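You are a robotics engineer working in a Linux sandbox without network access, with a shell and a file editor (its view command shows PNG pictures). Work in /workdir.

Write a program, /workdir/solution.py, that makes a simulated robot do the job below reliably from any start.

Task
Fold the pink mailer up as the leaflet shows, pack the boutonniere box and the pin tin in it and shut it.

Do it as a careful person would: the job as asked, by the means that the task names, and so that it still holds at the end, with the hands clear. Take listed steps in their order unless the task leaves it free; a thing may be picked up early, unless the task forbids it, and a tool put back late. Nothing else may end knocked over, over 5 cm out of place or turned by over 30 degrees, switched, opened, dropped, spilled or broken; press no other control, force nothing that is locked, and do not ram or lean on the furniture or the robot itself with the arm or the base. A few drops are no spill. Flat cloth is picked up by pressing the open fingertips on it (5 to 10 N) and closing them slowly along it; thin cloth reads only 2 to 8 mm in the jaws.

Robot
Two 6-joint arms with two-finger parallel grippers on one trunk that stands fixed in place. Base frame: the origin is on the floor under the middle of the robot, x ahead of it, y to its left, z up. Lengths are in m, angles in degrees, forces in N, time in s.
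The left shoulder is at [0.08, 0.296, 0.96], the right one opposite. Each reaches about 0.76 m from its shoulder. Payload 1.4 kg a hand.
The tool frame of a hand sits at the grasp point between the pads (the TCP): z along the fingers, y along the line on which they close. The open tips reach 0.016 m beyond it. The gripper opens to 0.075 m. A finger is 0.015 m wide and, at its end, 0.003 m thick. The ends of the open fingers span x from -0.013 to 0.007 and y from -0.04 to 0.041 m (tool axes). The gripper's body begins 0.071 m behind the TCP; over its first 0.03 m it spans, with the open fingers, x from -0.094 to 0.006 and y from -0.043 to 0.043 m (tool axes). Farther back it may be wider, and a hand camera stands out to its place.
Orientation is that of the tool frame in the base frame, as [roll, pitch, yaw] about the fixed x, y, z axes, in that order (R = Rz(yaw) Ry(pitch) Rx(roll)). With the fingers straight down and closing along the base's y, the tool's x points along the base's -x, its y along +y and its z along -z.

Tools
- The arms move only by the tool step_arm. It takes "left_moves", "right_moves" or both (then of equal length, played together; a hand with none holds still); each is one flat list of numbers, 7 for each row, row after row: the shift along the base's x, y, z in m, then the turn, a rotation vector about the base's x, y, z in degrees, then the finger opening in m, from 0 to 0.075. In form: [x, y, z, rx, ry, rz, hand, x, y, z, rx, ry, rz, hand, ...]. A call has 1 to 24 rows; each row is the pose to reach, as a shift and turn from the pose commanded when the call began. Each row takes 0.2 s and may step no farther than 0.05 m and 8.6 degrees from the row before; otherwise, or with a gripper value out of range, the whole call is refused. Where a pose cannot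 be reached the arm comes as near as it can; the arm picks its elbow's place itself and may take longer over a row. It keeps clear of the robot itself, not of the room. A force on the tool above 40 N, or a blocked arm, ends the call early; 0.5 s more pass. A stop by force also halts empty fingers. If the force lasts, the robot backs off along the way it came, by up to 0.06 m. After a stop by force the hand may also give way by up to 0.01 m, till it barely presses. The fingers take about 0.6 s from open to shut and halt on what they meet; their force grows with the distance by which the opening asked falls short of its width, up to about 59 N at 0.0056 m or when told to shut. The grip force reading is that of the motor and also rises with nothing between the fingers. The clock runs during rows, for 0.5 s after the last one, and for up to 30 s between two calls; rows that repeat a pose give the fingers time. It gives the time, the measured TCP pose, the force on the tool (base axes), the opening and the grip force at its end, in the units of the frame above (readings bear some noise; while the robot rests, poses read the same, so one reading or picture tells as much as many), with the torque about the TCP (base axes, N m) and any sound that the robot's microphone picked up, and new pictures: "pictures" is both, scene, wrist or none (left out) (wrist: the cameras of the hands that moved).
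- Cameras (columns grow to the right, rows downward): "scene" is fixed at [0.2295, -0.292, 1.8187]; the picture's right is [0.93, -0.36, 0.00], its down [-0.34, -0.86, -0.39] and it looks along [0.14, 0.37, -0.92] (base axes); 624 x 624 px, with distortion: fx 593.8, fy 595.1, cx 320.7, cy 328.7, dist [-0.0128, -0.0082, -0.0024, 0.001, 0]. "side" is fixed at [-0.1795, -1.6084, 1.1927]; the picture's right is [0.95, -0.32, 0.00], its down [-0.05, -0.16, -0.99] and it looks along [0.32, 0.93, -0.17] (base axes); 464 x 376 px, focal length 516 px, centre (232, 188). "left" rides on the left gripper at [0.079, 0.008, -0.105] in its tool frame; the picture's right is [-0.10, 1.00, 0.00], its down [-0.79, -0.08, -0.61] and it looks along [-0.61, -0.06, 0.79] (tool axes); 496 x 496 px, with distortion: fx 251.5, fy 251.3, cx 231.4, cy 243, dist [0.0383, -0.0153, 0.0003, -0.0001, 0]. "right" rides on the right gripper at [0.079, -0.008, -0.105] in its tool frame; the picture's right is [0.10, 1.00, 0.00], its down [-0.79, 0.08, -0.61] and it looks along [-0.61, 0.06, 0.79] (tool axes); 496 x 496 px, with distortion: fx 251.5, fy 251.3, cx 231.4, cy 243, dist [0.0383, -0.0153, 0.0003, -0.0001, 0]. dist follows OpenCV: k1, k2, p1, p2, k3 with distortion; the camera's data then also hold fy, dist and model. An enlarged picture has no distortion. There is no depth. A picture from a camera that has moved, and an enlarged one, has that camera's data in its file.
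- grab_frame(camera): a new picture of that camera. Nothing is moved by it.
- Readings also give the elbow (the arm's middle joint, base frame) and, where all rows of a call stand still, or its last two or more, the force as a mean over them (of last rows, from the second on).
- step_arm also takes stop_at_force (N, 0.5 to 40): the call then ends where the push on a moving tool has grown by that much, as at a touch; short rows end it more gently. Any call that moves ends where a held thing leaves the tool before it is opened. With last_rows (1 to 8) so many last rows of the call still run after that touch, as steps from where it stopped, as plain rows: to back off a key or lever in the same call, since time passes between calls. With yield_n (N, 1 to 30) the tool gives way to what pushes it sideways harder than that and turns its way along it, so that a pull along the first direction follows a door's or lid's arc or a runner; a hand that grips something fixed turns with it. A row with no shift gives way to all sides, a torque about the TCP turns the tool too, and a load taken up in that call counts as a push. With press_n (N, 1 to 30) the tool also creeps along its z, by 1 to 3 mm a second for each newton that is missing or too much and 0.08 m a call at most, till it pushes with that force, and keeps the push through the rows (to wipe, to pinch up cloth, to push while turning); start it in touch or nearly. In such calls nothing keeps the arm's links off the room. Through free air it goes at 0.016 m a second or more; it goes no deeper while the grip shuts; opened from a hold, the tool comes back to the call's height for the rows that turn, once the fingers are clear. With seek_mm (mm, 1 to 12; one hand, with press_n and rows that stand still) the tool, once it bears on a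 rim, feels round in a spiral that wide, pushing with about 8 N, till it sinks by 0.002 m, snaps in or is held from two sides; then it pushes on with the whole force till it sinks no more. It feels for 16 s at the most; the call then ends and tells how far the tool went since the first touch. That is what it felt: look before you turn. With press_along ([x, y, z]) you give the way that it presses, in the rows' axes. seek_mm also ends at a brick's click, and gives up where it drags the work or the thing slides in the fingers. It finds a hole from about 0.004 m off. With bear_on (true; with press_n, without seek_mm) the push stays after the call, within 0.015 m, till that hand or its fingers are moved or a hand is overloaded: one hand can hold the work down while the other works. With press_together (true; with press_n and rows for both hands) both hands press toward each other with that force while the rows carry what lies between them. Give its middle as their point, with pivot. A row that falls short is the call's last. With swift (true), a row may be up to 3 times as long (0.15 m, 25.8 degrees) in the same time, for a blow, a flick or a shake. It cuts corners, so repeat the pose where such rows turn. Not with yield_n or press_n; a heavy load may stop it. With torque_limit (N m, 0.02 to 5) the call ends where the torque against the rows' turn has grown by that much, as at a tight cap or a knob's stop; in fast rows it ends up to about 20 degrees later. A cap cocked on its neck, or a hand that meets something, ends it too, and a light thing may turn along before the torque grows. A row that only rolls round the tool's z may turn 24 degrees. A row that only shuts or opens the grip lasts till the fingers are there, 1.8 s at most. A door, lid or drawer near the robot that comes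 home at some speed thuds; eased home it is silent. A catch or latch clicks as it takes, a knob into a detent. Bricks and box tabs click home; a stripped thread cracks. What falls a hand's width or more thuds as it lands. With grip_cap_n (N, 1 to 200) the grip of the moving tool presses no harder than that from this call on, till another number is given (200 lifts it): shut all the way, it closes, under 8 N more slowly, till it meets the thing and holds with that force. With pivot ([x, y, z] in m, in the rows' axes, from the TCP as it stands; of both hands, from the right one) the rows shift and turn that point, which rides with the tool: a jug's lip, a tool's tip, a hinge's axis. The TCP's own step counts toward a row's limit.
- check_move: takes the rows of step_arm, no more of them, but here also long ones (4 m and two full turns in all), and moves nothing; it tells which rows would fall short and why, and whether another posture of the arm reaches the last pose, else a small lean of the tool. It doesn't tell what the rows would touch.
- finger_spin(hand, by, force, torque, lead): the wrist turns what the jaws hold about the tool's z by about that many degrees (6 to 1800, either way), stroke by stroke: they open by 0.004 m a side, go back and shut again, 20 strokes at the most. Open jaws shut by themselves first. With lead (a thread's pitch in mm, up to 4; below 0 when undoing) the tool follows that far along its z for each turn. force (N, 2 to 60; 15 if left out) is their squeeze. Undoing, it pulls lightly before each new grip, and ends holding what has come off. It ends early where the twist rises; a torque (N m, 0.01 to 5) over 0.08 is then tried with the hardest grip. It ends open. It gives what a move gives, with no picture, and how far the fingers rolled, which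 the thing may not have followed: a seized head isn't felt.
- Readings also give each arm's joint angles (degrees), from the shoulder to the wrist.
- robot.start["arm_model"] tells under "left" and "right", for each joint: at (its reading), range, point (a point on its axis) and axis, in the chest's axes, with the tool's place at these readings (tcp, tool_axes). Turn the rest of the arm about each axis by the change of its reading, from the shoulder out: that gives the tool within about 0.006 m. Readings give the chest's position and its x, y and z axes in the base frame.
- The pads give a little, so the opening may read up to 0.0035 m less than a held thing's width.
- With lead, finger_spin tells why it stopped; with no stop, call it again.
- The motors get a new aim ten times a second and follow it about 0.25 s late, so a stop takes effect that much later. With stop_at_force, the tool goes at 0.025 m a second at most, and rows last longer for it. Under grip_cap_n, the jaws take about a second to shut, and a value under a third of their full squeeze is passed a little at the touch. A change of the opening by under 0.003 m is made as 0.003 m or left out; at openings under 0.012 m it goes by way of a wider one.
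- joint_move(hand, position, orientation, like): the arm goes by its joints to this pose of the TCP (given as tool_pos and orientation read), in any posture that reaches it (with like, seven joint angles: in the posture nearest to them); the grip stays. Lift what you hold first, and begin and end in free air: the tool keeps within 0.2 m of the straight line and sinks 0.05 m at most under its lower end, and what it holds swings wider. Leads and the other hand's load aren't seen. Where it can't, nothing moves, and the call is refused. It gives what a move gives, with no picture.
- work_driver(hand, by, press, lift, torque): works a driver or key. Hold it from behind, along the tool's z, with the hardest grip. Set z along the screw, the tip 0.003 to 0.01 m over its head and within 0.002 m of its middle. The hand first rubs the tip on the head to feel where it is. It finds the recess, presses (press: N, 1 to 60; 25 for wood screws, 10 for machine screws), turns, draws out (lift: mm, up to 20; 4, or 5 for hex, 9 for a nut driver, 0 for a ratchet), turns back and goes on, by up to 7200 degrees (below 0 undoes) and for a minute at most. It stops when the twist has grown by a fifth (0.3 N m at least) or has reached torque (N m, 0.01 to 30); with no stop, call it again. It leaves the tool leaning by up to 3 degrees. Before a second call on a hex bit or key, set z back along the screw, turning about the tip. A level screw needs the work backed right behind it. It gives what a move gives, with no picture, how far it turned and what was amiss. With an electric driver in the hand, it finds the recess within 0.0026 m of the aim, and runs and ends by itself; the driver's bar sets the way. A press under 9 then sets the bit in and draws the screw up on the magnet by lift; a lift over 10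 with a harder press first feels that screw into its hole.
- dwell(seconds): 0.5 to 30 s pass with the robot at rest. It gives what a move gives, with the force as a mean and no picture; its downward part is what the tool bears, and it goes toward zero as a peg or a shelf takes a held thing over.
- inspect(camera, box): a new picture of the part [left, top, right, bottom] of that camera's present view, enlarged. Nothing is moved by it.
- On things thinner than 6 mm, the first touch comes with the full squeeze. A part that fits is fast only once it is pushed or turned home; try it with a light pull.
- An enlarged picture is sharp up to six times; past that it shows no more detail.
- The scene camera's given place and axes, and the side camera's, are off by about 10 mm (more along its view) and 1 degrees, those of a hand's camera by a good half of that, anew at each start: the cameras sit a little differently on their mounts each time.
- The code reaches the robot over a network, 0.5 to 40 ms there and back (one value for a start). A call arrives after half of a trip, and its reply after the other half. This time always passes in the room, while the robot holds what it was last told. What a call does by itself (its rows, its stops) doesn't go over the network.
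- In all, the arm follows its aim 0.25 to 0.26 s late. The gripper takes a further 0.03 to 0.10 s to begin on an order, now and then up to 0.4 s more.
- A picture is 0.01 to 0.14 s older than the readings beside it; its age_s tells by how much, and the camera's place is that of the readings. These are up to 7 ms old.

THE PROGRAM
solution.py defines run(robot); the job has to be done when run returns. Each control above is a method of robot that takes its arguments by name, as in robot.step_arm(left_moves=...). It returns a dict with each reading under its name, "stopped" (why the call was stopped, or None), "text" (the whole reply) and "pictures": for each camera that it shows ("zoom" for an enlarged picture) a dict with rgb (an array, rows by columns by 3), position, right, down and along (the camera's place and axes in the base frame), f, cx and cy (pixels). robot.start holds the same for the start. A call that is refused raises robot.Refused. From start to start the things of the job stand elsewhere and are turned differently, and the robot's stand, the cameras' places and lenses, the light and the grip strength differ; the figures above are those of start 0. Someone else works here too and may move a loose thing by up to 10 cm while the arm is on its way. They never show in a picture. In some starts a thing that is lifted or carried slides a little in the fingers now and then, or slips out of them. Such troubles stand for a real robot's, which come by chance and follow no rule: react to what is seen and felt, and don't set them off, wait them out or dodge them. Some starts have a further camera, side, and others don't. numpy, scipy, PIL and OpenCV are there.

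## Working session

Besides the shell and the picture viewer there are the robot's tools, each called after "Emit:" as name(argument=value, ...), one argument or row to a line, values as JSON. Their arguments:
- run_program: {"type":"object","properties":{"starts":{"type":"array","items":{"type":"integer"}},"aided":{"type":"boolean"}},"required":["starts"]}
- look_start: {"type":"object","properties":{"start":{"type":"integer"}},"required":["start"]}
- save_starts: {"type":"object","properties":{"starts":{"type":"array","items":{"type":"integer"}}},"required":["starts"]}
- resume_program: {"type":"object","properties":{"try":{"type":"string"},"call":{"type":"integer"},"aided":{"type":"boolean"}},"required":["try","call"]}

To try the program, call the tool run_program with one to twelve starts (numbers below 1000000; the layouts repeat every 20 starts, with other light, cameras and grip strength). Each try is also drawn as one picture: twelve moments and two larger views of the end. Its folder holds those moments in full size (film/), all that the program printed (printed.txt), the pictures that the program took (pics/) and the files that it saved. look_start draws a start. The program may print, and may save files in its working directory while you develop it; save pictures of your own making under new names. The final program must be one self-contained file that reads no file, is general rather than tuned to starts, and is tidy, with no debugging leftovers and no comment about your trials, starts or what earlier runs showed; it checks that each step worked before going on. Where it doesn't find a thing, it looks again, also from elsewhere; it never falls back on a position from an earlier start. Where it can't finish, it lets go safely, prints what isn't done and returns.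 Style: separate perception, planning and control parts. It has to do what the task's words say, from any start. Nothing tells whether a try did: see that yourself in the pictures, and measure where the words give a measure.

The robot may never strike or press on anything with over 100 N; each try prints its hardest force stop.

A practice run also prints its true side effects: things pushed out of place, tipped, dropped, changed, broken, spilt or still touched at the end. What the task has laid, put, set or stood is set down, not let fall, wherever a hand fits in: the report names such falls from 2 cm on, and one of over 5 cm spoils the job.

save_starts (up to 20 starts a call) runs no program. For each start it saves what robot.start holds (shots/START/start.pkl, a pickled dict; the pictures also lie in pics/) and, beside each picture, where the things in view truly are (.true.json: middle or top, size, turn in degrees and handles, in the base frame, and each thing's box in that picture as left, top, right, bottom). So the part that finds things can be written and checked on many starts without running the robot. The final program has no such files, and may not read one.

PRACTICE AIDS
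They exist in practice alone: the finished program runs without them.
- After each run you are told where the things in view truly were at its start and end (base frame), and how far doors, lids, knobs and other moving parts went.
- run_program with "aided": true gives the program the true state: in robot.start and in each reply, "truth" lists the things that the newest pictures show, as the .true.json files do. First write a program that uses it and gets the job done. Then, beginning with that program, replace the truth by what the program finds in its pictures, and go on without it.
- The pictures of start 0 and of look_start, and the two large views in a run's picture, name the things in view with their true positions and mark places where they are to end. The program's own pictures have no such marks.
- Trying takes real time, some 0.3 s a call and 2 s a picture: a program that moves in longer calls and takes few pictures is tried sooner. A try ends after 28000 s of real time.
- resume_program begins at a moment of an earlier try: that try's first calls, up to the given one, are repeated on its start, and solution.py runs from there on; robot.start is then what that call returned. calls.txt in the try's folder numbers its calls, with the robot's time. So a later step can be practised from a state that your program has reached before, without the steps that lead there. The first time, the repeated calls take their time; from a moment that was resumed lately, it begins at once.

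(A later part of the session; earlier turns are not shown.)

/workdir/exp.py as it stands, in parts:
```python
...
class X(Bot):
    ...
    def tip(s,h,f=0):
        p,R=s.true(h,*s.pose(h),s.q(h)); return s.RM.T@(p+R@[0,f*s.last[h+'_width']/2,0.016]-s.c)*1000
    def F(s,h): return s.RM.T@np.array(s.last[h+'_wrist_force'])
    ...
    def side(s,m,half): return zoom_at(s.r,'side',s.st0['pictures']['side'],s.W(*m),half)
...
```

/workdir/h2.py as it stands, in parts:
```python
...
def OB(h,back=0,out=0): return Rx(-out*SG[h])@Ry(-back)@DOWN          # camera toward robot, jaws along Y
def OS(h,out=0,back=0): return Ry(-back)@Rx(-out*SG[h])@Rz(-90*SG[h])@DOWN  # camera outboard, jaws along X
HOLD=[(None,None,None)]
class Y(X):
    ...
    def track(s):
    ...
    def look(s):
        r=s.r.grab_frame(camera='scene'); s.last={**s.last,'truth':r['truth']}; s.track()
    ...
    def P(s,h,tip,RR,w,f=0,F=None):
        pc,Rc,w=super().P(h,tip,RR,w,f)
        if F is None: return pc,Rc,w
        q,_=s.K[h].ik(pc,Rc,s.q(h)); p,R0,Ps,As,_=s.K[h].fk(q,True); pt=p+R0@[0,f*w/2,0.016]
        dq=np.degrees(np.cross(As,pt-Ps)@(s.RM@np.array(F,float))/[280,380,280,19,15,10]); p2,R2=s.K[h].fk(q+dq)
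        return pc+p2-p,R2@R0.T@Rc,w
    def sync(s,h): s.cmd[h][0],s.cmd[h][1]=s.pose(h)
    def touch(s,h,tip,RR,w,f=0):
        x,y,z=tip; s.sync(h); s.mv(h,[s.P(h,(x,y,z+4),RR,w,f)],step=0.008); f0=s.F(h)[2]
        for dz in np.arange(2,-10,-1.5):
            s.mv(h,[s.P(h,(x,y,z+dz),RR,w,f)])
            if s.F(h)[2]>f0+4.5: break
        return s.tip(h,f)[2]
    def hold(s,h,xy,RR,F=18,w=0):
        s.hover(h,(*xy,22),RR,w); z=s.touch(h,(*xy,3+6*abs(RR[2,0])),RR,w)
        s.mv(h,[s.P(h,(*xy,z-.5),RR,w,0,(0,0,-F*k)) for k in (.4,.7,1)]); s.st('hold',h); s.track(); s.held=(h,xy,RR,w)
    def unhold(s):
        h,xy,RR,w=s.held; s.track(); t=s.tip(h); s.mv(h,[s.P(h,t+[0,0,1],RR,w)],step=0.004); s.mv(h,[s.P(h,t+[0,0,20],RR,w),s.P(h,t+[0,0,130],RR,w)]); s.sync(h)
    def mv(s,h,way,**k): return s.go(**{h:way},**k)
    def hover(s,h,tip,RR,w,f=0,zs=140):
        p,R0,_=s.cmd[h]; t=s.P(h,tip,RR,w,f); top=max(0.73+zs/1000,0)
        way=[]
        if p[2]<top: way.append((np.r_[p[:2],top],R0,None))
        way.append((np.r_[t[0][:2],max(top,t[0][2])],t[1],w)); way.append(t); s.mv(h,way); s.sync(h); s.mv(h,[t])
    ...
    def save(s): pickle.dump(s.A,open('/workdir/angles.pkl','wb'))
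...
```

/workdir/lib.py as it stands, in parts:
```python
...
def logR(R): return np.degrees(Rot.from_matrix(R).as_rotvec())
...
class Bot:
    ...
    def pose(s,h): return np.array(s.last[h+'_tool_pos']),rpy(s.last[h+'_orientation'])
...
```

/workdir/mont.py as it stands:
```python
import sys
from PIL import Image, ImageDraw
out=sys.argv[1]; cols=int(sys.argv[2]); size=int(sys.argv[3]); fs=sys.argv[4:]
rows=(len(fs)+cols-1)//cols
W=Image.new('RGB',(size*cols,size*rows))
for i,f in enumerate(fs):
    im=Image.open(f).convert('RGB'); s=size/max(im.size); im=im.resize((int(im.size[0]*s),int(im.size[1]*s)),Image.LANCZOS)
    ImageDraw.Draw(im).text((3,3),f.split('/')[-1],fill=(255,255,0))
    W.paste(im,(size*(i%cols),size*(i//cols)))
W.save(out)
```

```bash
cd /workdir
cat > ops.py <<'E'
from h2 import *
def ratchet(s,key,h,inner,u,R0,span,ups=(24,32,36),cap=12,F=18,a0=-2.5,dz=0.06):
    u=np.array([*u,0.]); ax=np.cross(u,[0,0,1]); f=-np.sign(R0[:,1]@u); O=lambda a: rv(ax*a)@R0
    s.hover(h,(*inner,22),O(a0),.075,f); z=s.touch(h,(*inner,3+6*abs(R0[2,0])),O(a0),.075,f)
    T=lambda a,w,wc,k=1: (*s.P(h,(*inner,z-.5),O(a),w,f,(0,0,-F*k))[:2],wc)
    def show(a):
        s.track(); print(f"{a}:{s.A.get(key,-9):.0f} w{s.last[h+'_width']*1000:.1f} g{s.last[h+'_grip_force']:.0f} F{s.F(h)[2]:.0f} {s.tip(h,f).round()}",end=' | ')
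    print(key,end=' ')
    for up in ups:
        s.mv(h,[T(a0,.075,.075,.5),T(a0,.075,.075)]); c0=s.c.copy()
        s.mv(h,[T(a0,span,span-.008)]+HOLD*4,grip_cap_n=cap); w=s.last[h+'_width']; s.track(); 
        s.mv(h,[T(a,w-a*4e-5,span-.012) for a in np.linspace(a0,up,6)[1:]],ang=8.5,pictures='wrist'); show('up')
        s.mv(h,[T(up,.07,.075)]+HOLD,grip_cap_n=200); s.mv(h,[T(a,.075,.075) for a in np.linspace(up,a0+3,5)[1:]],ang=8.5,pictures='wrist'); show('dn'); print()
    s.mv(h,[s.P(h,(*inner,z+2),O(3),.075,f)],step=0.004); s.mv(h,[s.P(h,(*inner,z+60),O(3),.075,f)],step=0.015); s.sync(h)
def servo(s,h,pts,RR,w=0,f=0,lim=15,**k):
    """go through pts, then take out the lag"""
    off=getattr(s,'off',np.zeros(3))
    s.mv(h,[s.P(h,np.array(p)+off,RR,w,f) for p in pts],**k); s.track()
    e=np.array(pts[-1])-s.tip(h,f); off=off+0.7*e; s.off=off*min(1,lim/np.linalg.norm(off))
E
cat > solution.py <<'E'
import sys,os; sys.path.insert(0,'/workdir')
from ops import *
def run(robot):
    b=Y(robot)
    b.mv(L,[(b.cmd[L][0]+[0,0.1,0],None,None)]); b.look()
    ratchet(b,'lW',L,(180,63),(0,1),OB(L,30),.070,ups=(24,30,30)); b.look()
    ratchet(b,'F',L,(-49,30),(-1,0),OS(L,0),.072); b.look()
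    b.hover(L,(0,150,100),OB(L),.075); b.look()
    ratchet(b,'rI',R,(0,-152),(0,-1),OB(R,10),.070); b.look()
    b.save()
E
```

```text
(no output)
```

Emit:
run_program(
  starts=[3],
  aided=true,
)

```text
start 3: the program ran to its end; ended at 96 s after 77 calls; force stops 0; side effects: none; picture: runs/027_start3/film.png
truly, at the start (base frame, m): pink mailer middle [0.357, -0.023, 0.731], turned -95.0 degrees; boutonniere box middle [0.467, -0.245, 0.742], turned 132.0 degrees; pink mailer inside top [0.361, -0.023, 0.733], turned -95.0 degrees; pin tin middle [0.489, 0.353, 0.739], turned 49.0 degrees; pink mailer left wall top middle [0.371, 0.134, 0.731], turned to 0.0 degrees (shut 90.0, open 0.0); pink mailer left inner wall middle [0.374, 0.169, 0.731], turned to 0.0 degrees (shut 90.0, open 0.0); pink mailer left outer wall middle [0.368, 0.098, 0.731], turned to -0.0 degrees (shut 90.0, open 0.0); pink mailer left front ear middle [0.279, 0.095, 0.731], turned to -0.0 degrees (shut 90.0, open 0.0); pink mailer left back ear middle [0.454, 0.079, 0.731], turned to 0.0 degrees (shut 90.0, open 0.0); short cream rose middle [0.336, 0.383, 0.808], turned -90.0 degrees; short cream rose middle [0.246, 0.383, 0.808], turned -90.0 degrees; pink mailer front wall middle [0.269, -0.015, 0.731], turned to 0.0 degrees (shut 90.0, open 0.0); pink mailer left lid wing middle [0.542, 0.062, 0.731], turned to 0.0 degrees (shut 90.0, open 0.0); pink mailer back wall middle [0.446, -0.031, 0.731], turned to -0.0 degrees (shut 90.0, open 0.0); short red rose middle [0.336, 0.459, 0.808], turned -90.0 degrees; pink mailer lid middle [0.533, -0.038, 0.731], turned to -0.0 degrees (shut 90.0, open 0.0)
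truly, at the end (base frame, m): pink mailer middle [0.357, -0.021, 0.732], turned -95.0 degrees; boutonniere box middle [0.467, -0.245, 0.742], turned 132.0 degrees; pink mailer inside top [0.361, -0.022, 0.733], turned -95.0 degrees; pin tin middle [0.489, 0.353, 0.739], turned 49.0 degrees; pink mailer right inner wall middle [0.34, -0.212, 0.738], turned to 11.7 degrees (shut 90.0, open 0.0); pink mailer right wall top middle [0.343, -0.178, 0.732], turned to -0.0 degrees (shut 90.0, open 0.0); pink mailer right outer wall middle [0.346, -0.142, 0.732], turned to -0.0 degrees (shut 90.0, open 0.0); pink mailer left wall top middle [0.37, 0.135, 0.732], turned to 0.0 degrees (shut 90.0, open 0.0); pink mailer left outer wall middle [0.367, 0.099, 0.732], turned to 0.0 degrees (shut 90.0, open 0.0); pink mailer left inner wall middle [0.373, 0.17, 0.732], turned to 0.0 degrees (shut 90.0, open 0.0); pink mailer right front ear middle [0.26, -0.123, 0.738], turned to 0.0 degrees (shut 90.0, open 0.0); pink mailer right back ear middle [0.434, -0.139, 0.732], turned to 0.0 degrees (shut 90.0, open 0.0); pink mailer left front ear middle [0.28, 0.096, 0.738], turned to 0.0 degrees (shut 90.0, open 0.0); pink mailer left back ear middle [0.454, 0.08, 0.732], turned to 0.2 degrees (shut 90.0, open 0.0); pink mailer front wall middle [0.269, -0.014, 0.739], turned to 12.7 degrees (shut 90.0, open 0.0); pink mailer back wall middle [0.445, -0.029, 0.732], turned to -0.0 degrees (shut 90.0, open 0.0)
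truly, parts that move: pink mailer left wall top turns from 90 (shut) to 0 (open) degrees: 0 at the start, 0 to 0 on the way, 0 at the end; pink mailer left inner wall turns from 90 (shut) to 0 (open) degrees: 0 at the start, 0 to 0 on the way, 0 at the end; pink mailer left outer wall turns from 90 (shut) to 0 (open) degrees: -0 at the start, -0 to 0.1 on the way, 0 at the end; pink mailer left front ear turns from 90 (shut) to 0 (open) degrees: -0 at the start, -0 to -0 on the way, 0 at the end; pink mailer left back ear turns from 90 (shut) to 0 (open) degrees: 0 at the start, 0 to 0.2 on the way, 0.2 at the end; pink mailer front wall turns from 90 (shut) to 0 (open) degrees: 0 at the start, 0 to 39.3 on the way, 12.7 at the end; pink mailer left lid wing turns from 90 (shut) to 0 (open) degrees: 0 at the start, 0 to 46.5 on the way, 18.9 at the end; pink mailer back wall turns from 90 (shut) to 0 (open) degrees: -0 at the start, -0.3 to -0 on the way, -0 at the end
lW up:31 w60.9 g6 F18 [175.  70.   4.] | dn:10 w74.7 g0 F22 [174.  74.   1.] | 
up:46 w57.3 g0 F16 [175.  70.   4.] | dn:18 w74.7 g0 F22 [174.  74.   1.] | 
up:45 w57.9 g0 F18 [175.  70.   4.] | dn:19 w74.4 g0 F23 [174.  73.   1.] | 
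F up:7 w59.1 g0 F14 [-53.  29.   3.] | dn:7 w74.7 g0 F18 [-54.  30.   3.] | 
up:38 w61.5 g13 F14 [-55.  30.   3.] | dn:12 w74.7 g0 F21 [-59.  30.   3.] | 
up:39 w61.5 g12 F13 [-54.  30.   3.] | dn:13 w74.7 g0 F22 [-58.  31.   3.] | 
rI up:16 w65.4 g8 F13 [  -1. -154.    5.] | dn:3 w74.7 g0 F14 [  -1. -159.    4.] | 
up:33 w59.1 g8 F10 [  -1. -158.    6.] | dn:6 w74.4 g0 F22 [  -2. -163.    4.] | 
NOTE stopped in row 5 (right hand): the held thing left the tool; the commanded pose is now the measured one
up:12 w56.7 g0 F0 [  -3. -161.    9.] | dn:12 w74.1 g0 F28 [  -4. -160.    3.] |
```

```bash
cd /workdir
cat > solution.py <<'E'
import sys,os; sys.path.insert(0,'/workdir')
from ops import *
def run(robot):
    b=Y(robot); b.look()
    RR=OB(L,5,55); w=0
    b.hover(L,(180,150,25),RR,w); b.look()
    b.hold(R,(-10,-20),OS(R,10,15))
    T=lambda p: b.P(L,p,RR,w)
    b.mv(L,[T((180,143,6))],step=0.005); servo(b,L,[(178,115,6),(172,105,8)],RR,step=0.006,pictures='wrist'); b.st('under',L)
    servo(b,L,[(165,90,14),(155,78,20)],RR,step=0.006,pictures='wrist'); b.st('under',L)
    arc=lambda a,r=92,y=62:(56.4+r*np.cos(np.radians(a))+7*np.sin(np.radians(a)),y,r*np.sin(np.radians(a)))
    for A in ((18,25),(35,45),(55,65),(75,85)):
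        servo(b,L,[arc(a) for a in A],RR,step=0.015,pictures='wrist'); b.st(A[-1],L)
    b.side((30,0,80),90); b.last=robot.dwell(seconds=3)
    servo(b,L,[arc(a) for a in (70,55,40)],RR,step=0.015,pictures='wrist'); b.st('back',L)
    b.unhold(); b.look(); b.hold(R,(0,-143),OB(R,15,25))
    for A in ((55,70,85,100),(110,120,130),(135,140,145,150),(155,160)):
        servo(b,L,[arc(a,85,60) for a in A],RR,step=0.015,pictures='wrist'); b.st(A[-1],L)
    b.side((0,0,50),90); b.last=robot.dwell(seconds=6)
    b.mv(L,[T(arc(a,85,60)) for a in range(150,60,-10)],step=0.015,pictures='wrist'); b.st('rest',L); b.side((0,0,80),90)
    b.save()
E
```

```text
(no output)
```

Emit:
resume_program(
  try="027_start3",
  call=77,
  aided=true,
)

```text
start 3: the program ran to its end; ended at 153 s after 45 calls; force stops 0; side effects: none; picture: runs/028_start3/film.png
truly, at the start (base frame, m): pink mailer middle [0.357, -0.023, 0.731], turned -95.0 degrees; boutonniere box middle [0.467, -0.245, 0.742], turned 132.0 degrees; pink mailer inside top [0.361, -0.023, 0.733], turned -95.0 degrees; pin tin middle [0.489, 0.353, 0.739], turned 49.0 degrees; pink mailer left wall top middle [0.371, 0.134, 0.731], turned to 0.0 degrees (shut 90.0, open 0.0); pink mailer left inner wall middle [0.374, 0.169, 0.731], turned to 0.0 degrees (shut 90.0, open 0.0); pink mailer left outer wall middle [0.368, 0.098, 0.731], turned to -0.0 degrees (shut 90.0, open 0.0); pink mailer left front ear middle [0.279, 0.095, 0.731], turned to -0.0 degrees (shut 90.0, open 0.0); pink mailer left back ear middle [0.454, 0.079, 0.731], turned to 0.0 degrees (shut 90.0, open 0.0); short cream rose middle [0.336, 0.383, 0.808], turned -90.0 degrees; short cream rose middle [0.246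, 0.383, 0.808], turned -90.0 degrees; pink mailer front wall middle [0.269, -0.015, 0.731], turned to 0.0 degrees (shut 90.0, open 0.0); pink mailer left lid wing middle [0.542, 0.062, 0.731], turned to 0.0 degrees (shut 90.0, open 0.0); pink mailer back wall middle [0.446, -0.031, 0.731], turned to -0.0 degrees (shut 90.0, open 0.0); short red rose middle [0.336, 0.459, 0.808], turned -90.0 degrees; pink mailer lid middle [0.533, -0.038, 0.731], turned to -0.0 degrees (shut 90.0, open 0.0)
truly, at the end (base frame, m): pink mailer middle [0.182, -0.105, 0.731], turned -109.0 degrees; boutonniere box middle [0.467, -0.245, 0.742], turned 132.0 degrees; pink mailer inside top [0.185, -0.107, 0.733], turned -109.0 degrees; pin tin middle [0.489, 0.353, 0.739], turned 49.0 degrees; pink mailer right back ear middle [0.225, -0.237, 0.747], turned to 0.0 degrees (shut 90.0, open 0.0); pink mailer right lid wing middle [0.3, -0.253, 0.792], turned to 0.0 degrees (shut 90.0, open 0.0); pink mailer left outer wall middle [0.221, 0.009, 0.732], turned to 0.0 degrees (shut 90.0, open 0.0); pink mailer back wall middle [0.262, -0.133, 0.748], turned to 30.6 degrees (shut 90.0, open 0.0); pink mailer right outer wall middle [0.142, -0.22, 0.732], turned to 0.1 degrees (shut 90.0, open 0.0); pink mailer left front ear middle [0.136, 0.027, 0.739], turned to 0.0 degrees (shut 90.0, open 0.0); pink mailer front wall middle [0.099, -0.077, 0.74], turned to 14.8 degrees (shut 90.0, open 0.0); pink mailer left back ear middle [0.296, -0.029, 0.747], turned to 0.2 degrees (shut 90.0, open 0.0); pink mailer lid middle [0.333, -0.158, 0.792], turned to -0.4 degrees (shut 90.0, open 0.0); pink mailer left wall top middle [0.233, 0.043, 0.732], turned to -0.0 degrees (shut 90.0, open 0.0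); pink mailer right wall top middle [0.131, -0.254, 0.732], turned to -0.0 degrees (shut 90.0, open 0.0); pink mailer right inner wall middle [0.119, -0.286, 0.738], turned to 11.7 degrees (shut 90.0, open 0.0)
truly, parts that move: pink mailer left wall top turns from 90 (shut) to 0 (open) degrees: 0 at the start, 0 to 0 on the way, -0 at the end; pink mailer left inner wall turns from 90 (shut) to 0 (open) degrees: 0 at the start, 0 to 0 on the way, -0 at the end; pink mailer left outer wall turns from 90 (shut) to 0 (open) degrees: -0 at the start, -0 to 0.1 on the way, 0 at the end; pink mailer left front ear turns from 90 (shut) to 0 (open) degrees: -0 at the start, -0 to -0 on the way, 0 at the end; pink mailer left back ear turns from 90 (shut) to 0 (open) degrees: 0 at the start, 0 to 0.2 on the way, 0.2 at the end; pink mailer front wall turns from 90 (shut) to 0 (open) degrees: 0 at the start, 0 to 39.3 on the way, 14.8 at the end; pink mailer left lid wing turns from 90 (shut) to 0 (open) degrees: 0 at the start, 0 to 50 on the way, 27.5 at the end; pink mailer back wall turns from 90 (shut) to 0 (open) degrees: -0 at the start, -0.3 to 73.1 on the way, 30.6 at the end
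's body; short by 0.007 m and 0.0 degrees)
NOTE right hand out of reach, approached as far as the arm can: row 1 (row 1: the arm would meet the robot's body; short by 0.036 m and 0.0 degrees)
NOTE right hand out of reach, approached as far as the arm can: row 1 (row 1: the arm would meet the robot's body; short by 0.037 m and 0.0 degrees)
NOTE right hand out of reach, approached as far as the arm can: row 1 (row 1: the arm would meet the robot's body; short by 0.039 m and 0.0 degrees)
NOTE right hand out of reach, approached as far as the arm can: row 1 (row 1: the arm would meet the robot's body; short by 0.038 m and 0.0 degrees)
NOTE right hand out of reach, approached as far as the arm can: row 1 (row 1: the arm would meet the robot's body; short by 0.039 m and 0.0 degrees)
NOTE right hand out of reach, approached as far as the arm can: row 1 (row 1: the arm would meet the robot's body; short by 0.026 m and 0.0 degrees)
NOTE right hand out of reach, approached as far as the arm can: row 1 (row 1: the arm would meet the robot's body; short by 0.027 m and 0.0 degrees)
NOTE right hand out of reach, approached as far as the arm can: row 1 (row 1: the arm would meet the robot's body; short by 0.029 m and 0.0 degrees)
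NOTE right hand out of reach, approached as far as the arm can: row 1 (row 1: the arm would meet the robot's body; short by 0.011 m and 2.0 degrees)
hold [  -1. -141.   79.] [ 1. -0.  0.] 0.0 41.2 F=13 lW=26 B=38 rI=12 | [263. -68.] -16.6
100 [110.  96.  84.] [ 3.  1. -1.] 0.0 39.8 F=13 lW=28 B=42 rI=12 | [ 180. -101.] -17.4
NOTE left hand out of reach, approached as far as the arm can: row 11 (row 11: the arm would meet the robot's body; short by 0.008 m and 0.0 degrees)
130 [-12.  41.  80.] [1. 0. 1.] 0.0 39.3 F=15 lW=28 B=31 rI=12 | [ 182. -105.] -19.1
NOTE left hand out of reach, approached as far as the arm can: row 1 (row 1: the arm would meet the robot's body; short by 0.015 m and 2.0 degrees)
150 [-12.  42.  80.] [ 0.  1. -0.] 0.0 39.6 F=15 lW=28 B=31 rI=12 | [ 182. -105.] -19.1
NOTE left hand out of reach, approached as far as the arm can: row 1 (row 1: the arm would meet the robot's body; short by 0.012 m and 1.0 degrees)
160 [-12.  41.  80.] [1. 0. 0.] 0.0 39.8 F=15 lW=28 B=31 rI=12 | [ 182. -105.] -19.1
NOTE left hand out of reach, approached as far as the arm can: row 1 (row 1: the arm would meet the robot's body; short by 0.014 m and 2.0 degrees)
rest [-12.  42.  80.] [1. 1. 0.] 0.0 39.9 F=15 lW=28 B=31 rI=12 | [ 182. -105.] -19.1
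```

```bash
cd /workdir; grep -v NOTE runs/028_start3/printed.txt | head -20; grep -n NOTE runs/028_start3/printed.txt | head -3; ls runs/028_start3/pics | grep png | tr '\n' ' '; cd runs/028_start3/pics; python3 /workdir/mont.py /workdir/v/a.png 4 330 $(ls *left.png *zoom.png | grep -v ^000 | sort | head -8)
```

```text
hold [-11. -22.   4.] [-0.  1. 17.] 0.0 41.5 F=13 lW=19 rI=12 | [357. -21.] -5.1
under [172. 105.   7.] [ 4.  1. -2.] 0.0 39.4 F=13 lW=32 rI=12 | [357. -21.] -5.1
under [156.  85.  16.] [ 4.  3. -3.] 0.0 38.7 F=13 lW=49 B=5 rI=12 | [357. -22.] -5.8
25 [139.  83.  34.] [ 6.  4. -4.] 0.0 39.4 F=13 lW=50 B=18 L=3 rI=12 | [359. -29.] -11.4
45 [121.  84.  60.] [ 7.  4. -3.] 0.0 38.9 F=13 lW=50 B=38 L=3 rI=12 | [363. -39.] -19.5
65 [101.  84.  77.] [ 7.  6. -0.] 0.0 39.5 F=13 lW=47 B=57 L=3 rI=12 | [362. -49.] -28.1
IK left [88. 48. 93.] 0.004 [25. 92.  2. 82. 34.  2.]
85 [107.  77.  94.] [1. 9. 7.] 0.0 39.5 F=13 lW=40 B=68 L=3 rI=12 | [360. -53.] -31.2
IK left [84. 51. 88.] 0.016 [26. 82. 22. 74. 34. -2.]
IK left [105.  51.  76.] 0.034 [26. 83. 22. 72. 34. -2.]
IK left [121.  51.  60.] 0.049 [26. 85. 22. 69. 34. -1.]
back [93. 77. 85.] [2. 7. 1.] 0.0 39.7 F=13 lW=38 B=73 rI=12 | [360. -55.] -32.7
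hold [  -1. -141.   79.] [ 1. -0.  0.] 0.0 41.2 F=13 lW=26 B=38 rI=12 | [263. -68.] -16.6
100 [110.  96.  84.] [ 3.  1. -1.] 0.0 39.8 F=13 lW=28 B=42 rI=12 | [ 180. -101.] -17.4
130 [-12.  41.  80.] [1. 0. 1.] 0.0 39.3 F=15 lW=28 B=31 rI=12 | [ 182. -105.] -19.1
150 [-12.  42.  80.] [ 0.  1. -0.] 0.0 39.6 F=15 lW=28 B=31 rI=12 | [ 182. -105.] -19.1
160 [-12.  41.  80.] [1. 0. 0.] 0.0 39.8 F=15 lW=28 B=31 rI=12 | [ 182. -105.] -19.1
rest [-12.  42.  80.] [1. 1. 0.] 0.0 39.9 F=15 lW=28 B=31 rI=12 | [ 182. -105.] -19.1
8:NOTE left hand out of reach, approached as far as the arm can: row 2 (row 2: the arm can't take that pose from this posture; short by 0.004 m and 1.0 degrees)
13:NOTE left hand out of reach, approached as far as the arm can: row 1 (row 1: the arm can't take that pose from this posture; short by 0.008 m and 2.0 degrees)
15:NOTE right hand out of reach, approached as far as the arm can: row 13 (row 13: the arm would meet the robot's body; short by 0.022 m and 0.0 degrees)
094_scene.png 095_scene.png 098_scene.png 110_left.png 111_left.png 112_left.png 113_left.png 115_left.png 116_left.png 117_zoom.png 119_left.png 123_scene.png 137_left.png 139_left.png 140_left.png 141_left.png 142_zoom.png 145_left.png 146_zoom.png 
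```

View /workdir/v/a.png

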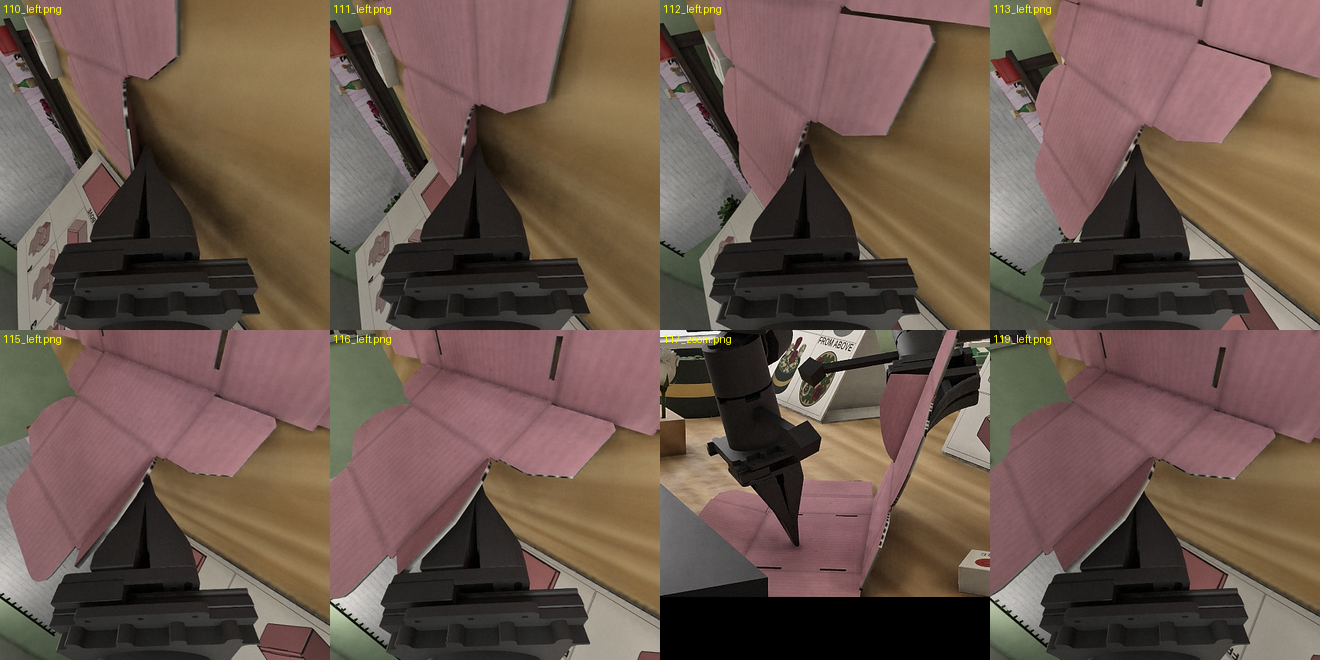

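```bash
cd /workdir
cat >> ops.py <<'E'
def guard(s):
    c,RM=s.c,s.RM; s.track()
    if np.linalg.norm(c-s.c)>0.015: s.st('MOVED'); raise SystemExit
E
cat > solution.py <<'E'
import sys,os; sys.path.insert(0,'/workdir')
from ops import *
def run(robot):
    b=Y(robot); b.look()
    RR=OB(L,5,55); w=0
    b.hover(L,(180,150,25),RR,w); b.look()
    b.hold(R,(-10,-10),OS(R,10,15))
    T=lambda p: b.P(L,p,RR,w)
    b.mv(L,[T((178,143,6)),T((176,115,6)),T((172,102,8)),T((162,88,15))],step=0.006,pictures='wrist'); b.st('under',L)
    arc=lambda a,r=102,y=86:(56.4+r*np.cos(np.radians(a))+7*np.sin(np.radians(a)),y,r*np.sin(np.radians(a)))
    for A in ((18,25,35,45),(55,65,75,85,95)):
        b.mv(L,[T(arc(a)) for a in A],step=0.015,pictures='wrist'); b.st(A[-1],L)
    b.last=robot.dwell(seconds=3)
    b.mv(L,[T(arc(a)) for a in (80,65,50,35,25)],step=0.015,pictures='wrist'); b.st('back',L); guard(b)
    b.unhold(); b.look(); b.hold(R,(0,-143),OB(R,15,25))
    b.mv(L,[T(arc(25,88,55))],step=0.015)
    for A in ((40,55,70,85,100),(110,120,130),(135,140,145,150),(155,160)):
        b.mv(L,[T(arc(a,85,55)) for a in A],step=0.015,pictures='wrist'); b.st(A[-1],L)
    b.side((0,0,50),90); b.last=robot.dwell(seconds=6)
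    b.mv(L,[T(arc(a,85,55)) for a in range(150,60,-10)],step=0.015,pictures='wrist'); b.st('rest',L); b.side((0,0,80),90)
    b.save()
E
```

```text
(no output)
```

Emit:
resume_program(
  try="027_start3",
  call=77,
  aided=true,
)

```text
start 3: the program ran to its end; ended at 151 s after 33 calls; force stops 0; side effects: mailer right side is still touched; picture: runs/029_start3/film.png
truly, at the start (base frame, m): pink mailer middle [0.357, -0.023, 0.731], turned -95.0 degrees; boutonniere box middle [0.467, -0.245, 0.742], turned 132.0 degrees; pink mailer inside top [0.361, -0.023, 0.733], turned -95.0 degrees; pin tin middle [0.489, 0.353, 0.739], turned 49.0 degrees; pink mailer left wall top middle [0.371, 0.134, 0.731], turned to 0.0 degrees (shut 90.0, open 0.0); pink mailer left inner wall middle [0.374, 0.169, 0.731], turned to 0.0 degrees (shut 90.0, open 0.0); pink mailer left outer wall middle [0.368, 0.098, 0.731], turned to -0.0 degrees (shut 90.0, open 0.0); pink mailer left front ear middle [0.279, 0.095, 0.731], turned to -0.0 degrees (shut 90.0, open 0.0); pink mailer left back ear middle [0.454, 0.079, 0.731], turned to 0.0 degrees (shut 90.0, open 0.0); short cream rose middle [0.336, 0.383, 0.808], turned -90.0 degrees; short cream rose middle [0.246, 0.383, 0.808], turned -90.0 degrees; pink mailer front wall middle [0.269, -0.015, 0.731], turned to 0.0 degrees (shut 90.0, open 0.0); pink mailer left lid wing middle [0.542, 0.062, 0.731], turned to 0.0 degrees (shut 90.0, open 0.0); pink mailer back wall middle [0.446, -0.031, 0.731], turned to -0.0 degrees (shut 90.0, open 0.0); short red rose middle [0.336, 0.459, 0.808], turned -90.0 degrees; pink mailer lid middle [0.533, -0.038, 0.731], turned to -0.0 degrees (shut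 90.0, open 0.0)
truly, at the end (base frame, m): pink mailer middle [0.354, -0.022, 0.731], turned -94.0 degrees; boutonniere box middle [0.467, -0.245, 0.742], turned 132.0 degrees; pink mailer inside top [0.358, -0.022, 0.733], turned -94.0 degrees; pin tin middle [0.489, 0.353, 0.739], turned 49.0 degrees; pink mailer right wall top middle [0.342, -0.178, 0.732], turned to 1.9 degrees (shut 90.0, open 0.0); pink mailer right outer wall middle [0.345, -0.143, 0.731], turned to -0.1 degrees (shut 90.0, open 0.0); pink mailer right inner wall middle [0.34, -0.213, 0.739], turned to 11.7 degrees (shut 90.0, open 0.0); pink mailer left lid wing middle [0.417, 0.072, 0.852], turned to 25.8 degrees (shut 90.0, open 0.0); pink mailer lid middle [0.42, -0.027, 0.851], turned to 1.4 degrees (shut 90.0, open 0.0); pink mailer right back ear middle [0.409, -0.136, 0.762], turned to -9.1 degrees (shut 90.0, open 0.0); pink mailer left back ear middle [0.426, 0.083, 0.762], turned to -9.1 degrees (shut 90.0, open 0.0); pink mailer back wall middle [0.414, -0.027, 0.764], turned to 84.7 degrees (shut 90.0, open 0.0); pink mailer right front ear middle [0.259, -0.125, 0.739], turned to 1.3 degrees (shut 90.0, open 0.0); pink mailer tuck flap middle [0.426, -0.027, 0.935], turned to 0.2 degrees (shut 90.0, open 0.0); pink mailer right lid wing middle [0.413, -0.128, 0.851], turned to 0.0 degrees (shut 90.0, open 0.0); pink mailer left outer wall middle [0.364, 0.099, 0.732], turned to 0.2 degrees (shut 90.0, open 0.0)
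truly, parts that move: pink mailer left wall top turns from 90 (shut) to 0 (open) degrees: 0 at the start, 0 to 0 on the way, 0 at the end; pink mailer left inner wall turns from 90 (shut) to 0 (open) degrees: 0 at the start, 0 to 0 on the way, 0 at the end; pink mailer left outer wall turns from 90 (shut) to 0 (open) degrees: -0 at the start, -0.8 to 0.2 on the way, 0.2 at the end; pink mailer left front ear turns from 90 (shut) to 0 (open) degrees: -0 at the start, -0 to -0 on the way, 0 at the end; pink mailer left back ear turns from 90 (shut) to 0 (open) degrees: 0 at the start, -23 to 0.2 on the way, -9.1 at the end; pink mailer front wall turns from 90 (shut) to 0 (open) degrees: 0 at the start, 0 to 12.7 on the way, 12.7 at the end; pink mailer left lid wing turns from 90 (shut) to 0 (open) degrees: 0 at the start, 0 to 55.2 on the way, 25.8 at the end; pink mailer back wall turns from 90 (shut) to 0 (open) degrees: -0 at the start, -0 to 146.3 on the way, 84.7 at the end
hold [-12. -11.   4.] [-1.  0. 22.] 0.0 41.7 F=13 lW=19 rI=12 | [356. -21.] -5.1
under [163.  91.  13.] [ 3.  2. -1.] 0.0 39.1 F=13 lW=47 rI=12 | [356. -21.] -5.1
45 [137.  91.  64.] [ 5.  2. -4.] 0.0 39.5 F=13 lW=47 B=31 L=4 rI=12 | [357. -21.] -5.0
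95 [62. 89. 98.] [3. 2. 0.] 0.0 39.5 F=13 lW=38 B=84 L=4 rI=12 | [357. -21.] -5.0
back [155.  84.  46.] [-4.  0.  1.] 0.0 39.5 F=13 lW=24 B=41 rI=12 | [357. -21.] -5.1
hold [  -1. -145.    4.] [ 0. -1. 17.] 0.0 41.5 F=13 lW=24 B=41 rI=12 | [356. -22.] -4.8
100 [57. 58. 83.] [ 5.  2. -1.] 0.0 39.0 F=13 lW=26 B=94 L=4 rI=12 rT=2 | [355. -23.] -5.0
130 [16. 55. 66.] [ 3.  1. -0.] 0.0 39.6 F=13 lW=26 B=126 L=3 rI=12 rT=2 | [355. -22.] -4.7
150 [ 1. 52. 54.] [3. 2. 5.] 0.0 39.1 lBE=-4 F=13 lW=26 B=139 L=6 rI=12 rBE=-5 rT=2 | [355. -22.] -4.8
160 [-3. 50. 48.] [5. 2. 9.] 0.0 39.8 lBE=-10 F=13 lW=26 B=142 L=10 rI=12 rBE=-10 rT=2 | [355. -22.] -4.8
rest [95. 51. 81.] [-3.  0.  1.] 0.0 39.2 lBE=-9 F=13 lW=26 B=85 rI=12 rBE=-9 rT=2 | [354. -22.] -4.4
```

```bash
cd /workdir
tail -2 runs/029_start3/calls.txt
cat >> ops.py <<'E'
def lift(s,h,z=150):
    p,R0=s.pose(h); s.cmd[h][0],s.cmd[h][1]=p,R0; s.mv(h,[(p+[0,0,.02],None,None),(np.r_[p[:2],max(p[2]+.02,.73+z/1000)],None,None)],step=0.02)
def slide(s,h,goal,head,RR,xy=(0,0),F=12):
    s.look(); s.hover(h,(*xy,25),RR,0.075); z=s.touch(h,(*xy,3+6*abs(RR[2,0])),RR,0.075)
    T=lambda k,dz=0: s.P(h,(*xy,z-.5+dz),RR,.075,0,(0,0,-F*k))
    s.mv(h,[T(.5),T(1)])
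    c0,R0=s.c.copy(),s.RM.copy(); d=logR(Rz(head)@R0.T); n=int(max(np.linalg.norm(np.r_[goal,.73]-c0)/0.012,abs(d[2])/3))+1; way=[]
    for k in range(1,n+1):
        s.c=c0+(np.r_[goal,.73]-c0)*k/n; s.RM=rv(d*k/n)@R0; way.append(T(1))
    s.mv(h,way+HOLD,pictures='wrist'); s.st('slid',h)
    s.mv(h,[T(k) for k in np.linspace(1,0,12)]+[T(0,dz) for dz in (.5,1,1.5,2,2.5,3,4,6,10,20,40)],pictures='wrist'); s.st('unloaded',h); s.look()
def park(s,h,y=.25,x=.36): 
    lift(s,h,170); s.mv(h,[(np.array([x,y*SG[h],.95]),OB(h),None)]); s.sync(h)
E
cat > solution.py <<'E'
import sys,os; sys.path.insert(0,'/workdir')
from ops import *
def run(robot):
    b=Y(robot); b.look()
    b.mv(L,[b.P(L,(110,200,100),OB(L,5,55),0)]); park(b,L); lift(b,R); b.mv(R,[b.P(R,(-60,-140,150),OB(R,30,10),.075)])
    slide(b,R,(.41,0.0),0,OB(R,35),(-5,0))
    b.hover(R,(-20,-140,150),OB(R,15,25),0); b.look()
    RR=OS(L,0,30); w=.05; f=int(-np.sign(RR[0,1]))
    b.hold(R,(0,-140),OB(R,15,25))
    T=lambda p: b.P(L,p,RR,w,f)
    y=25
    b.hover(L,(-135,y,25),RR,w,f); b.mv(L,[T((-135,y,4.5)),T((-112,y,4.5))],step=0.005,pictures='wrist'); b.st('under',L,f)
    ax=np.array([np.sin(np.radians(30)),0,-np.cos(np.radians(30))])
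    arc=lambda a: np.array([-56.4-63*np.cos(np.radians(a)),y,63*np.sin(np.radians(a))])+ax*np.interp(a,[15,60],[13,20])
    for A in ((20,25,30,35),(40,50,60),(70,80,90,100),(110,120,130),(135,140),(145,)):
        b.mv(L,[T(arc(a)) for a in A],step=0.01,pictures='wrist'); b.st(A[-1],L,f)
    b.side((0,0,50),60); b.last=robot.dwell(seconds=6)
    b.mv(L,[T(arc(a)) for a in range(140,50,-10)],step=0.015,pictures='wrist'); b.st('rest',L,f); lift(b,L,120); b.side((0,0,50),70)
    b.save()
E
```

```text
109 150.9 s step_arm
110 150.9 s inspect
```

Emit:
resume_program(
  try="029_start3",
  call=110,
  aided=true,
)

```text
start 3: the program ran to its end; ended at 201 s after 42 calls; force stops 2, the hardest at 40 N; side effects: mailer right side is still touched; picture: runs/030_start3/film.png
truly, at the start (base frame, m): pink mailer middle [0.357, -0.023, 0.731], turned -95.0 degrees; boutonniere box middle [0.467, -0.245, 0.742], turned 132.0 degrees; pink mailer inside top [0.361, -0.023, 0.733], turned -95.0 degrees; pin tin middle [0.489, 0.353, 0.739], turned 49.0 degrees; pink mailer left wall top middle [0.371, 0.134, 0.731], turned to 0.0 degrees (shut 90.0, open 0.0); pink mailer left inner wall middle [0.374, 0.169, 0.731], turned to 0.0 degrees (shut 90.0, open 0.0); pink mailer left outer wall middle [0.368, 0.098, 0.731], turned to -0.0 degrees (shut 90.0, open 0.0); pink mailer left front ear middle [0.279, 0.095, 0.731], turned to -0.0 degrees (shut 90.0, open 0.0); pink mailer left back ear middle [0.454, 0.079, 0.731], turned to 0.0 degrees (shut 90.0, open 0.0); short cream rose middle [0.336, 0.383, 0.808], turned -90.0 degrees; short cream rose middle [0.246, 0.383, 0.808], turned -90.0 degrees; pink mailer front wall middle [0.269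, -0.015, 0.731], turned to 0.0 degrees (shut 90.0, open 0.0); pink mailer left lid wing middle [0.542, 0.062, 0.731], turned to 0.0 degrees (shut 90.0, open 0.0); pink mailer back wall middle [0.446, -0.031, 0.731], turned to -0.0 degrees (shut 90.0, open 0.0); short red rose middle [0.336, 0.459, 0.808], turned -90.0 degrees; pink mailer lid middle [0.533, -0.038, 0.731], turned to -0.0 degrees (shut 90.0, open 0.0)
truly, at the end (base frame, m): pink mailer middle [0.366, -0.018, 0.731], turned -95.0 degrees; boutonniere box middle [0.467, -0.245, 0.742], turned 132.0 degrees; pink mailer inside top [0.37, -0.018, 0.733], turned -95.0 degrees; pin tin middle [0.489, 0.353, 0.739], turned 49.0 degrees; pink mailer right wall top middle [0.352, -0.174, 0.732], turned to 0.6 degrees (shut 90.0, open 0.0); pink mailer right outer wall middle [0.355, -0.139, 0.731], turned to -0.0 degrees (shut 90.0, open 0.0); pink mailer right inner wall middle [0.35, -0.209, 0.738], turned to 11.7 degrees (shut 90.0, open 0.0); pink mailer right back ear middle [0.421, -0.133, 0.762], turned to -9.0 degrees (shut 90.0, open 0.0); pink mailer right front ear middle [0.27, -0.12, 0.739], turned to 1.0 degrees (shut 90.0, open 0.0); pink mailer front wall middle [0.278, -0.011, 0.739], turned to 13.0 degrees (shut 90.0, open 0.0); pink mailer right lid wing middle [0.431, -0.125, 0.85], turned to 0.0 degrees (shut 90.0, open 0.0); pink mailer left front ear middle [0.289, 0.099, 0.738], turned to 0.0 degrees (shut 90.0, open 0.0); pink mailer lid middle [0.439, -0.024, 0.85], turned to 0.5 degrees (shut 90.0, open 0.0); pink mailer left lid wing middle [0.437, 0.075, 0.852], turned to 25.7 degrees (shut 90.0, open 0.0); pink mailer back wall middle [0.427, -0.023, 0.764], turned to 81.5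 degrees (shut 90.0, open 0.0); pink mailer left outer wall middle [0.376, 0.102, 0.731], turned to -0.0 degrees (shut 90.0, open 0.0)
truly, parts that move: pink mailer left wall top turns from 90 (shut) to 0 (open) degrees: 0 at the start, 0 to 0 on the way, 0 at the end; pink mailer left inner wall turns from 90 (shut) to 0 (open) degrees: 0 at the start, 0 to 0 on the way, 0 at the end; pink mailer left outer wall turns from 90 (shut) to 0 (open) degrees: -0 at the start, -0.8 to 0.2 on the way, -0 at the end; pink mailer left front ear turns from 90 (shut) to 0 (open) degrees: -0 at the start, -0 to -0 on the way, 0 at the end; pink mailer left back ear turns from 90 (shut) to 0 (open) degrees: 0 at the start, -23 to 0.2 on the way, -9.1 at the end; pink mailer front wall turns from 90 (shut) to 0 (open) degrees: 0 at the start, 0 to 13 on the way, 13 at the end; pink mailer left lid wing turns from 90 (shut) to 0 (open) degrees: 0 at the start, 0 to 55.2 on the way, 25.7 at the end; pink mailer back wall turns from 90 (shut) to 0 (open) degrees: -0 at the start, -0 to 146.3 on the way, 81.5 at the end
NOTE stopped in row 4 (right hand): the force on the tool passed its limit at 40 N (the readings are from after the stop); the commanded pose is now the measured one
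slid [-2.  2.  9.] [-2. -2.  9.] 74.7 0.1 lBE=-9 F=13 lW=26 B=82 rI=12 rBE=-9 | [355. -25.] -4.9
NOTE stopped in row 3 (right hand): the force on the tool passed its limit at 40 N (the readings are from after the stop); the commanded pose is now the measured one
unloaded [-1.  4.  9.] [0. 1. 5.] 75.0 0.0 lBE=-9 F=13 lW=26 B=82 rI=12 rBE=-9 | [365. -19.] -4.9
hold [  -3. -140.    4.] [-0. -2. 18.] 0.0 39.1 lBE=-9 F=13 lW=26 B=82 rI=12 rBE=-9 | [365. -19.] -4.9
NOTE left hand out of reach, approached as far as the arm can: row 15 (row 15: the arm would meet the robot's body; short by 0.023 m and 0.0 degrees)
NOTE left hand out of reach, approached as far as the arm can: row 1 (row 1: the arm would meet the robot's body; short by 0.026 m and 0.0 degrees)
NOTE left hand out of reach, approached as far as the arm can: row 1 (row 1: the arm would meet the robot's body; short by 0.003 m and 0.0 degrees)
under [-138.   23.   75.] [0. 1. 1.] 50.1 0.0 lBE=-9 F=13 lW=26 B=82 rI=12 rBE=-9 | [365. -19.] -4.9
NOTE left hand out of reach, approached as far as the arm can: row 1 (row 1: the arm would meet the robot's body; short by 0.009 m and 0.0 degrees)
35 [-138.   23.   75.] [0. 1. 1.] 50.1 0.0 lBE=-9 F=13 lW=26 B=82 rI=12 rBE=-9 | [365. -19.] -4.9
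NOTE stopped in row 1 (left hand): the arm was blocked (arm near the robot's body); the commanded pose is now the measured one
60 [-139.   22.   76.] [ 1.  0. -0.] 50.1 0.0 lBE=-9 F=13 lW=26 B=82 rI=12 rBE=-9 | [366. -18.] -4.8
100 [-37.  24.  46.] [-2.  2.  0.] 50.1 0.1 lBE=-9 F=13 lW=26 B=82 rI=12 rBE=-9 | [366. -18.] -4.8
130 [-7. 25. 31.] [-2.  1.  0.] 50.1 0.0 lBE=-9 F=13 lW=26 B=82 rI=12 rBE=-9 | [366. -18.] -4.8
140 [ 0. 25. 24.] [-2.  2.  2.] 50.1 0.1 lBE=-9 F=13 lW=26 B=82 rI=12 rBE=-9 | [366. -18.] -4.8
145 [ 4. 25. 20.] [-0. -1.  0.] 50.1 0.0 lBE=-9 F=13 lW=26 B=82 rI=12 rBE=-9 | [366. -18.] -4.8
rest [-80.  26.  36.] [ 2. -3. -1.] 50.1 0.1 lBE=-9 F=13 lW=26 B=82 rI=12 rBE=-9 | [366. -18.] -4.9
```

```bash
cd /workdir
cat >> ops.py <<'E'
def slide(s,h,goal,head,RR,xy=(0,0),F=4,w=.075):
    s.look(); s.hover(h,(*xy,25),RR,w); z=s.touch(h,(*xy,3+6*abs(RR[2,0])),RR,w)
    T=lambda dz=0: s.P(h,(*xy,z+dz),RR,w)
    s.sync(h); c0,R0=s.c.copy(),s.RM.copy(); d=logR(Rz(head)@R0.T); n=min(20,int(max(np.linalg.norm(np.r_[goal,.73]-c0)/0.008,abs(d[2])/2))+1); way=[]
    for k in range(1,n+1):
        s.c=c0+(np.r_[goal,.73]-c0)*k/n; s.RM=rv(d*k/n)@R0; way.append(T())
    r=s.mv(h,way+HOLD*2,pictures='wrist',press_n=F); s.st('slid',h); print(s.cmd[h][0]-s.pose(h)[0])
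    s.mv(h,[(s.cmd[h][0]+[0,0,dz/1000],None,None) for dz in (.5,1,1.5,2,2.5,3,3.5,4,5,6,8,10,20,40)],pictures='wrist'); s.st('unloaded',h); s.sync(h); s.look()
E
python3 - <<'E'
import re
s=open('/workdir/solution.py').read()
s=s.replace("b.mv(R,[b.P(R,(-60,-140,150),OB(R,30,10),.075)])","b.mv(R,[b.P(R,(-60,-140,150),OS(R),.06)])")
s=s.replace("slide(b,R,(.41,0.0),0,OB(R,35),(-5,0))","slide(b,R,(.41,0.0),0,OS(R),(-18,-10),w=.06)\n    assert b.c[0]>.395")
open('/workdir/solution.py','w').write(s)
E
```

```text
(no output)
```

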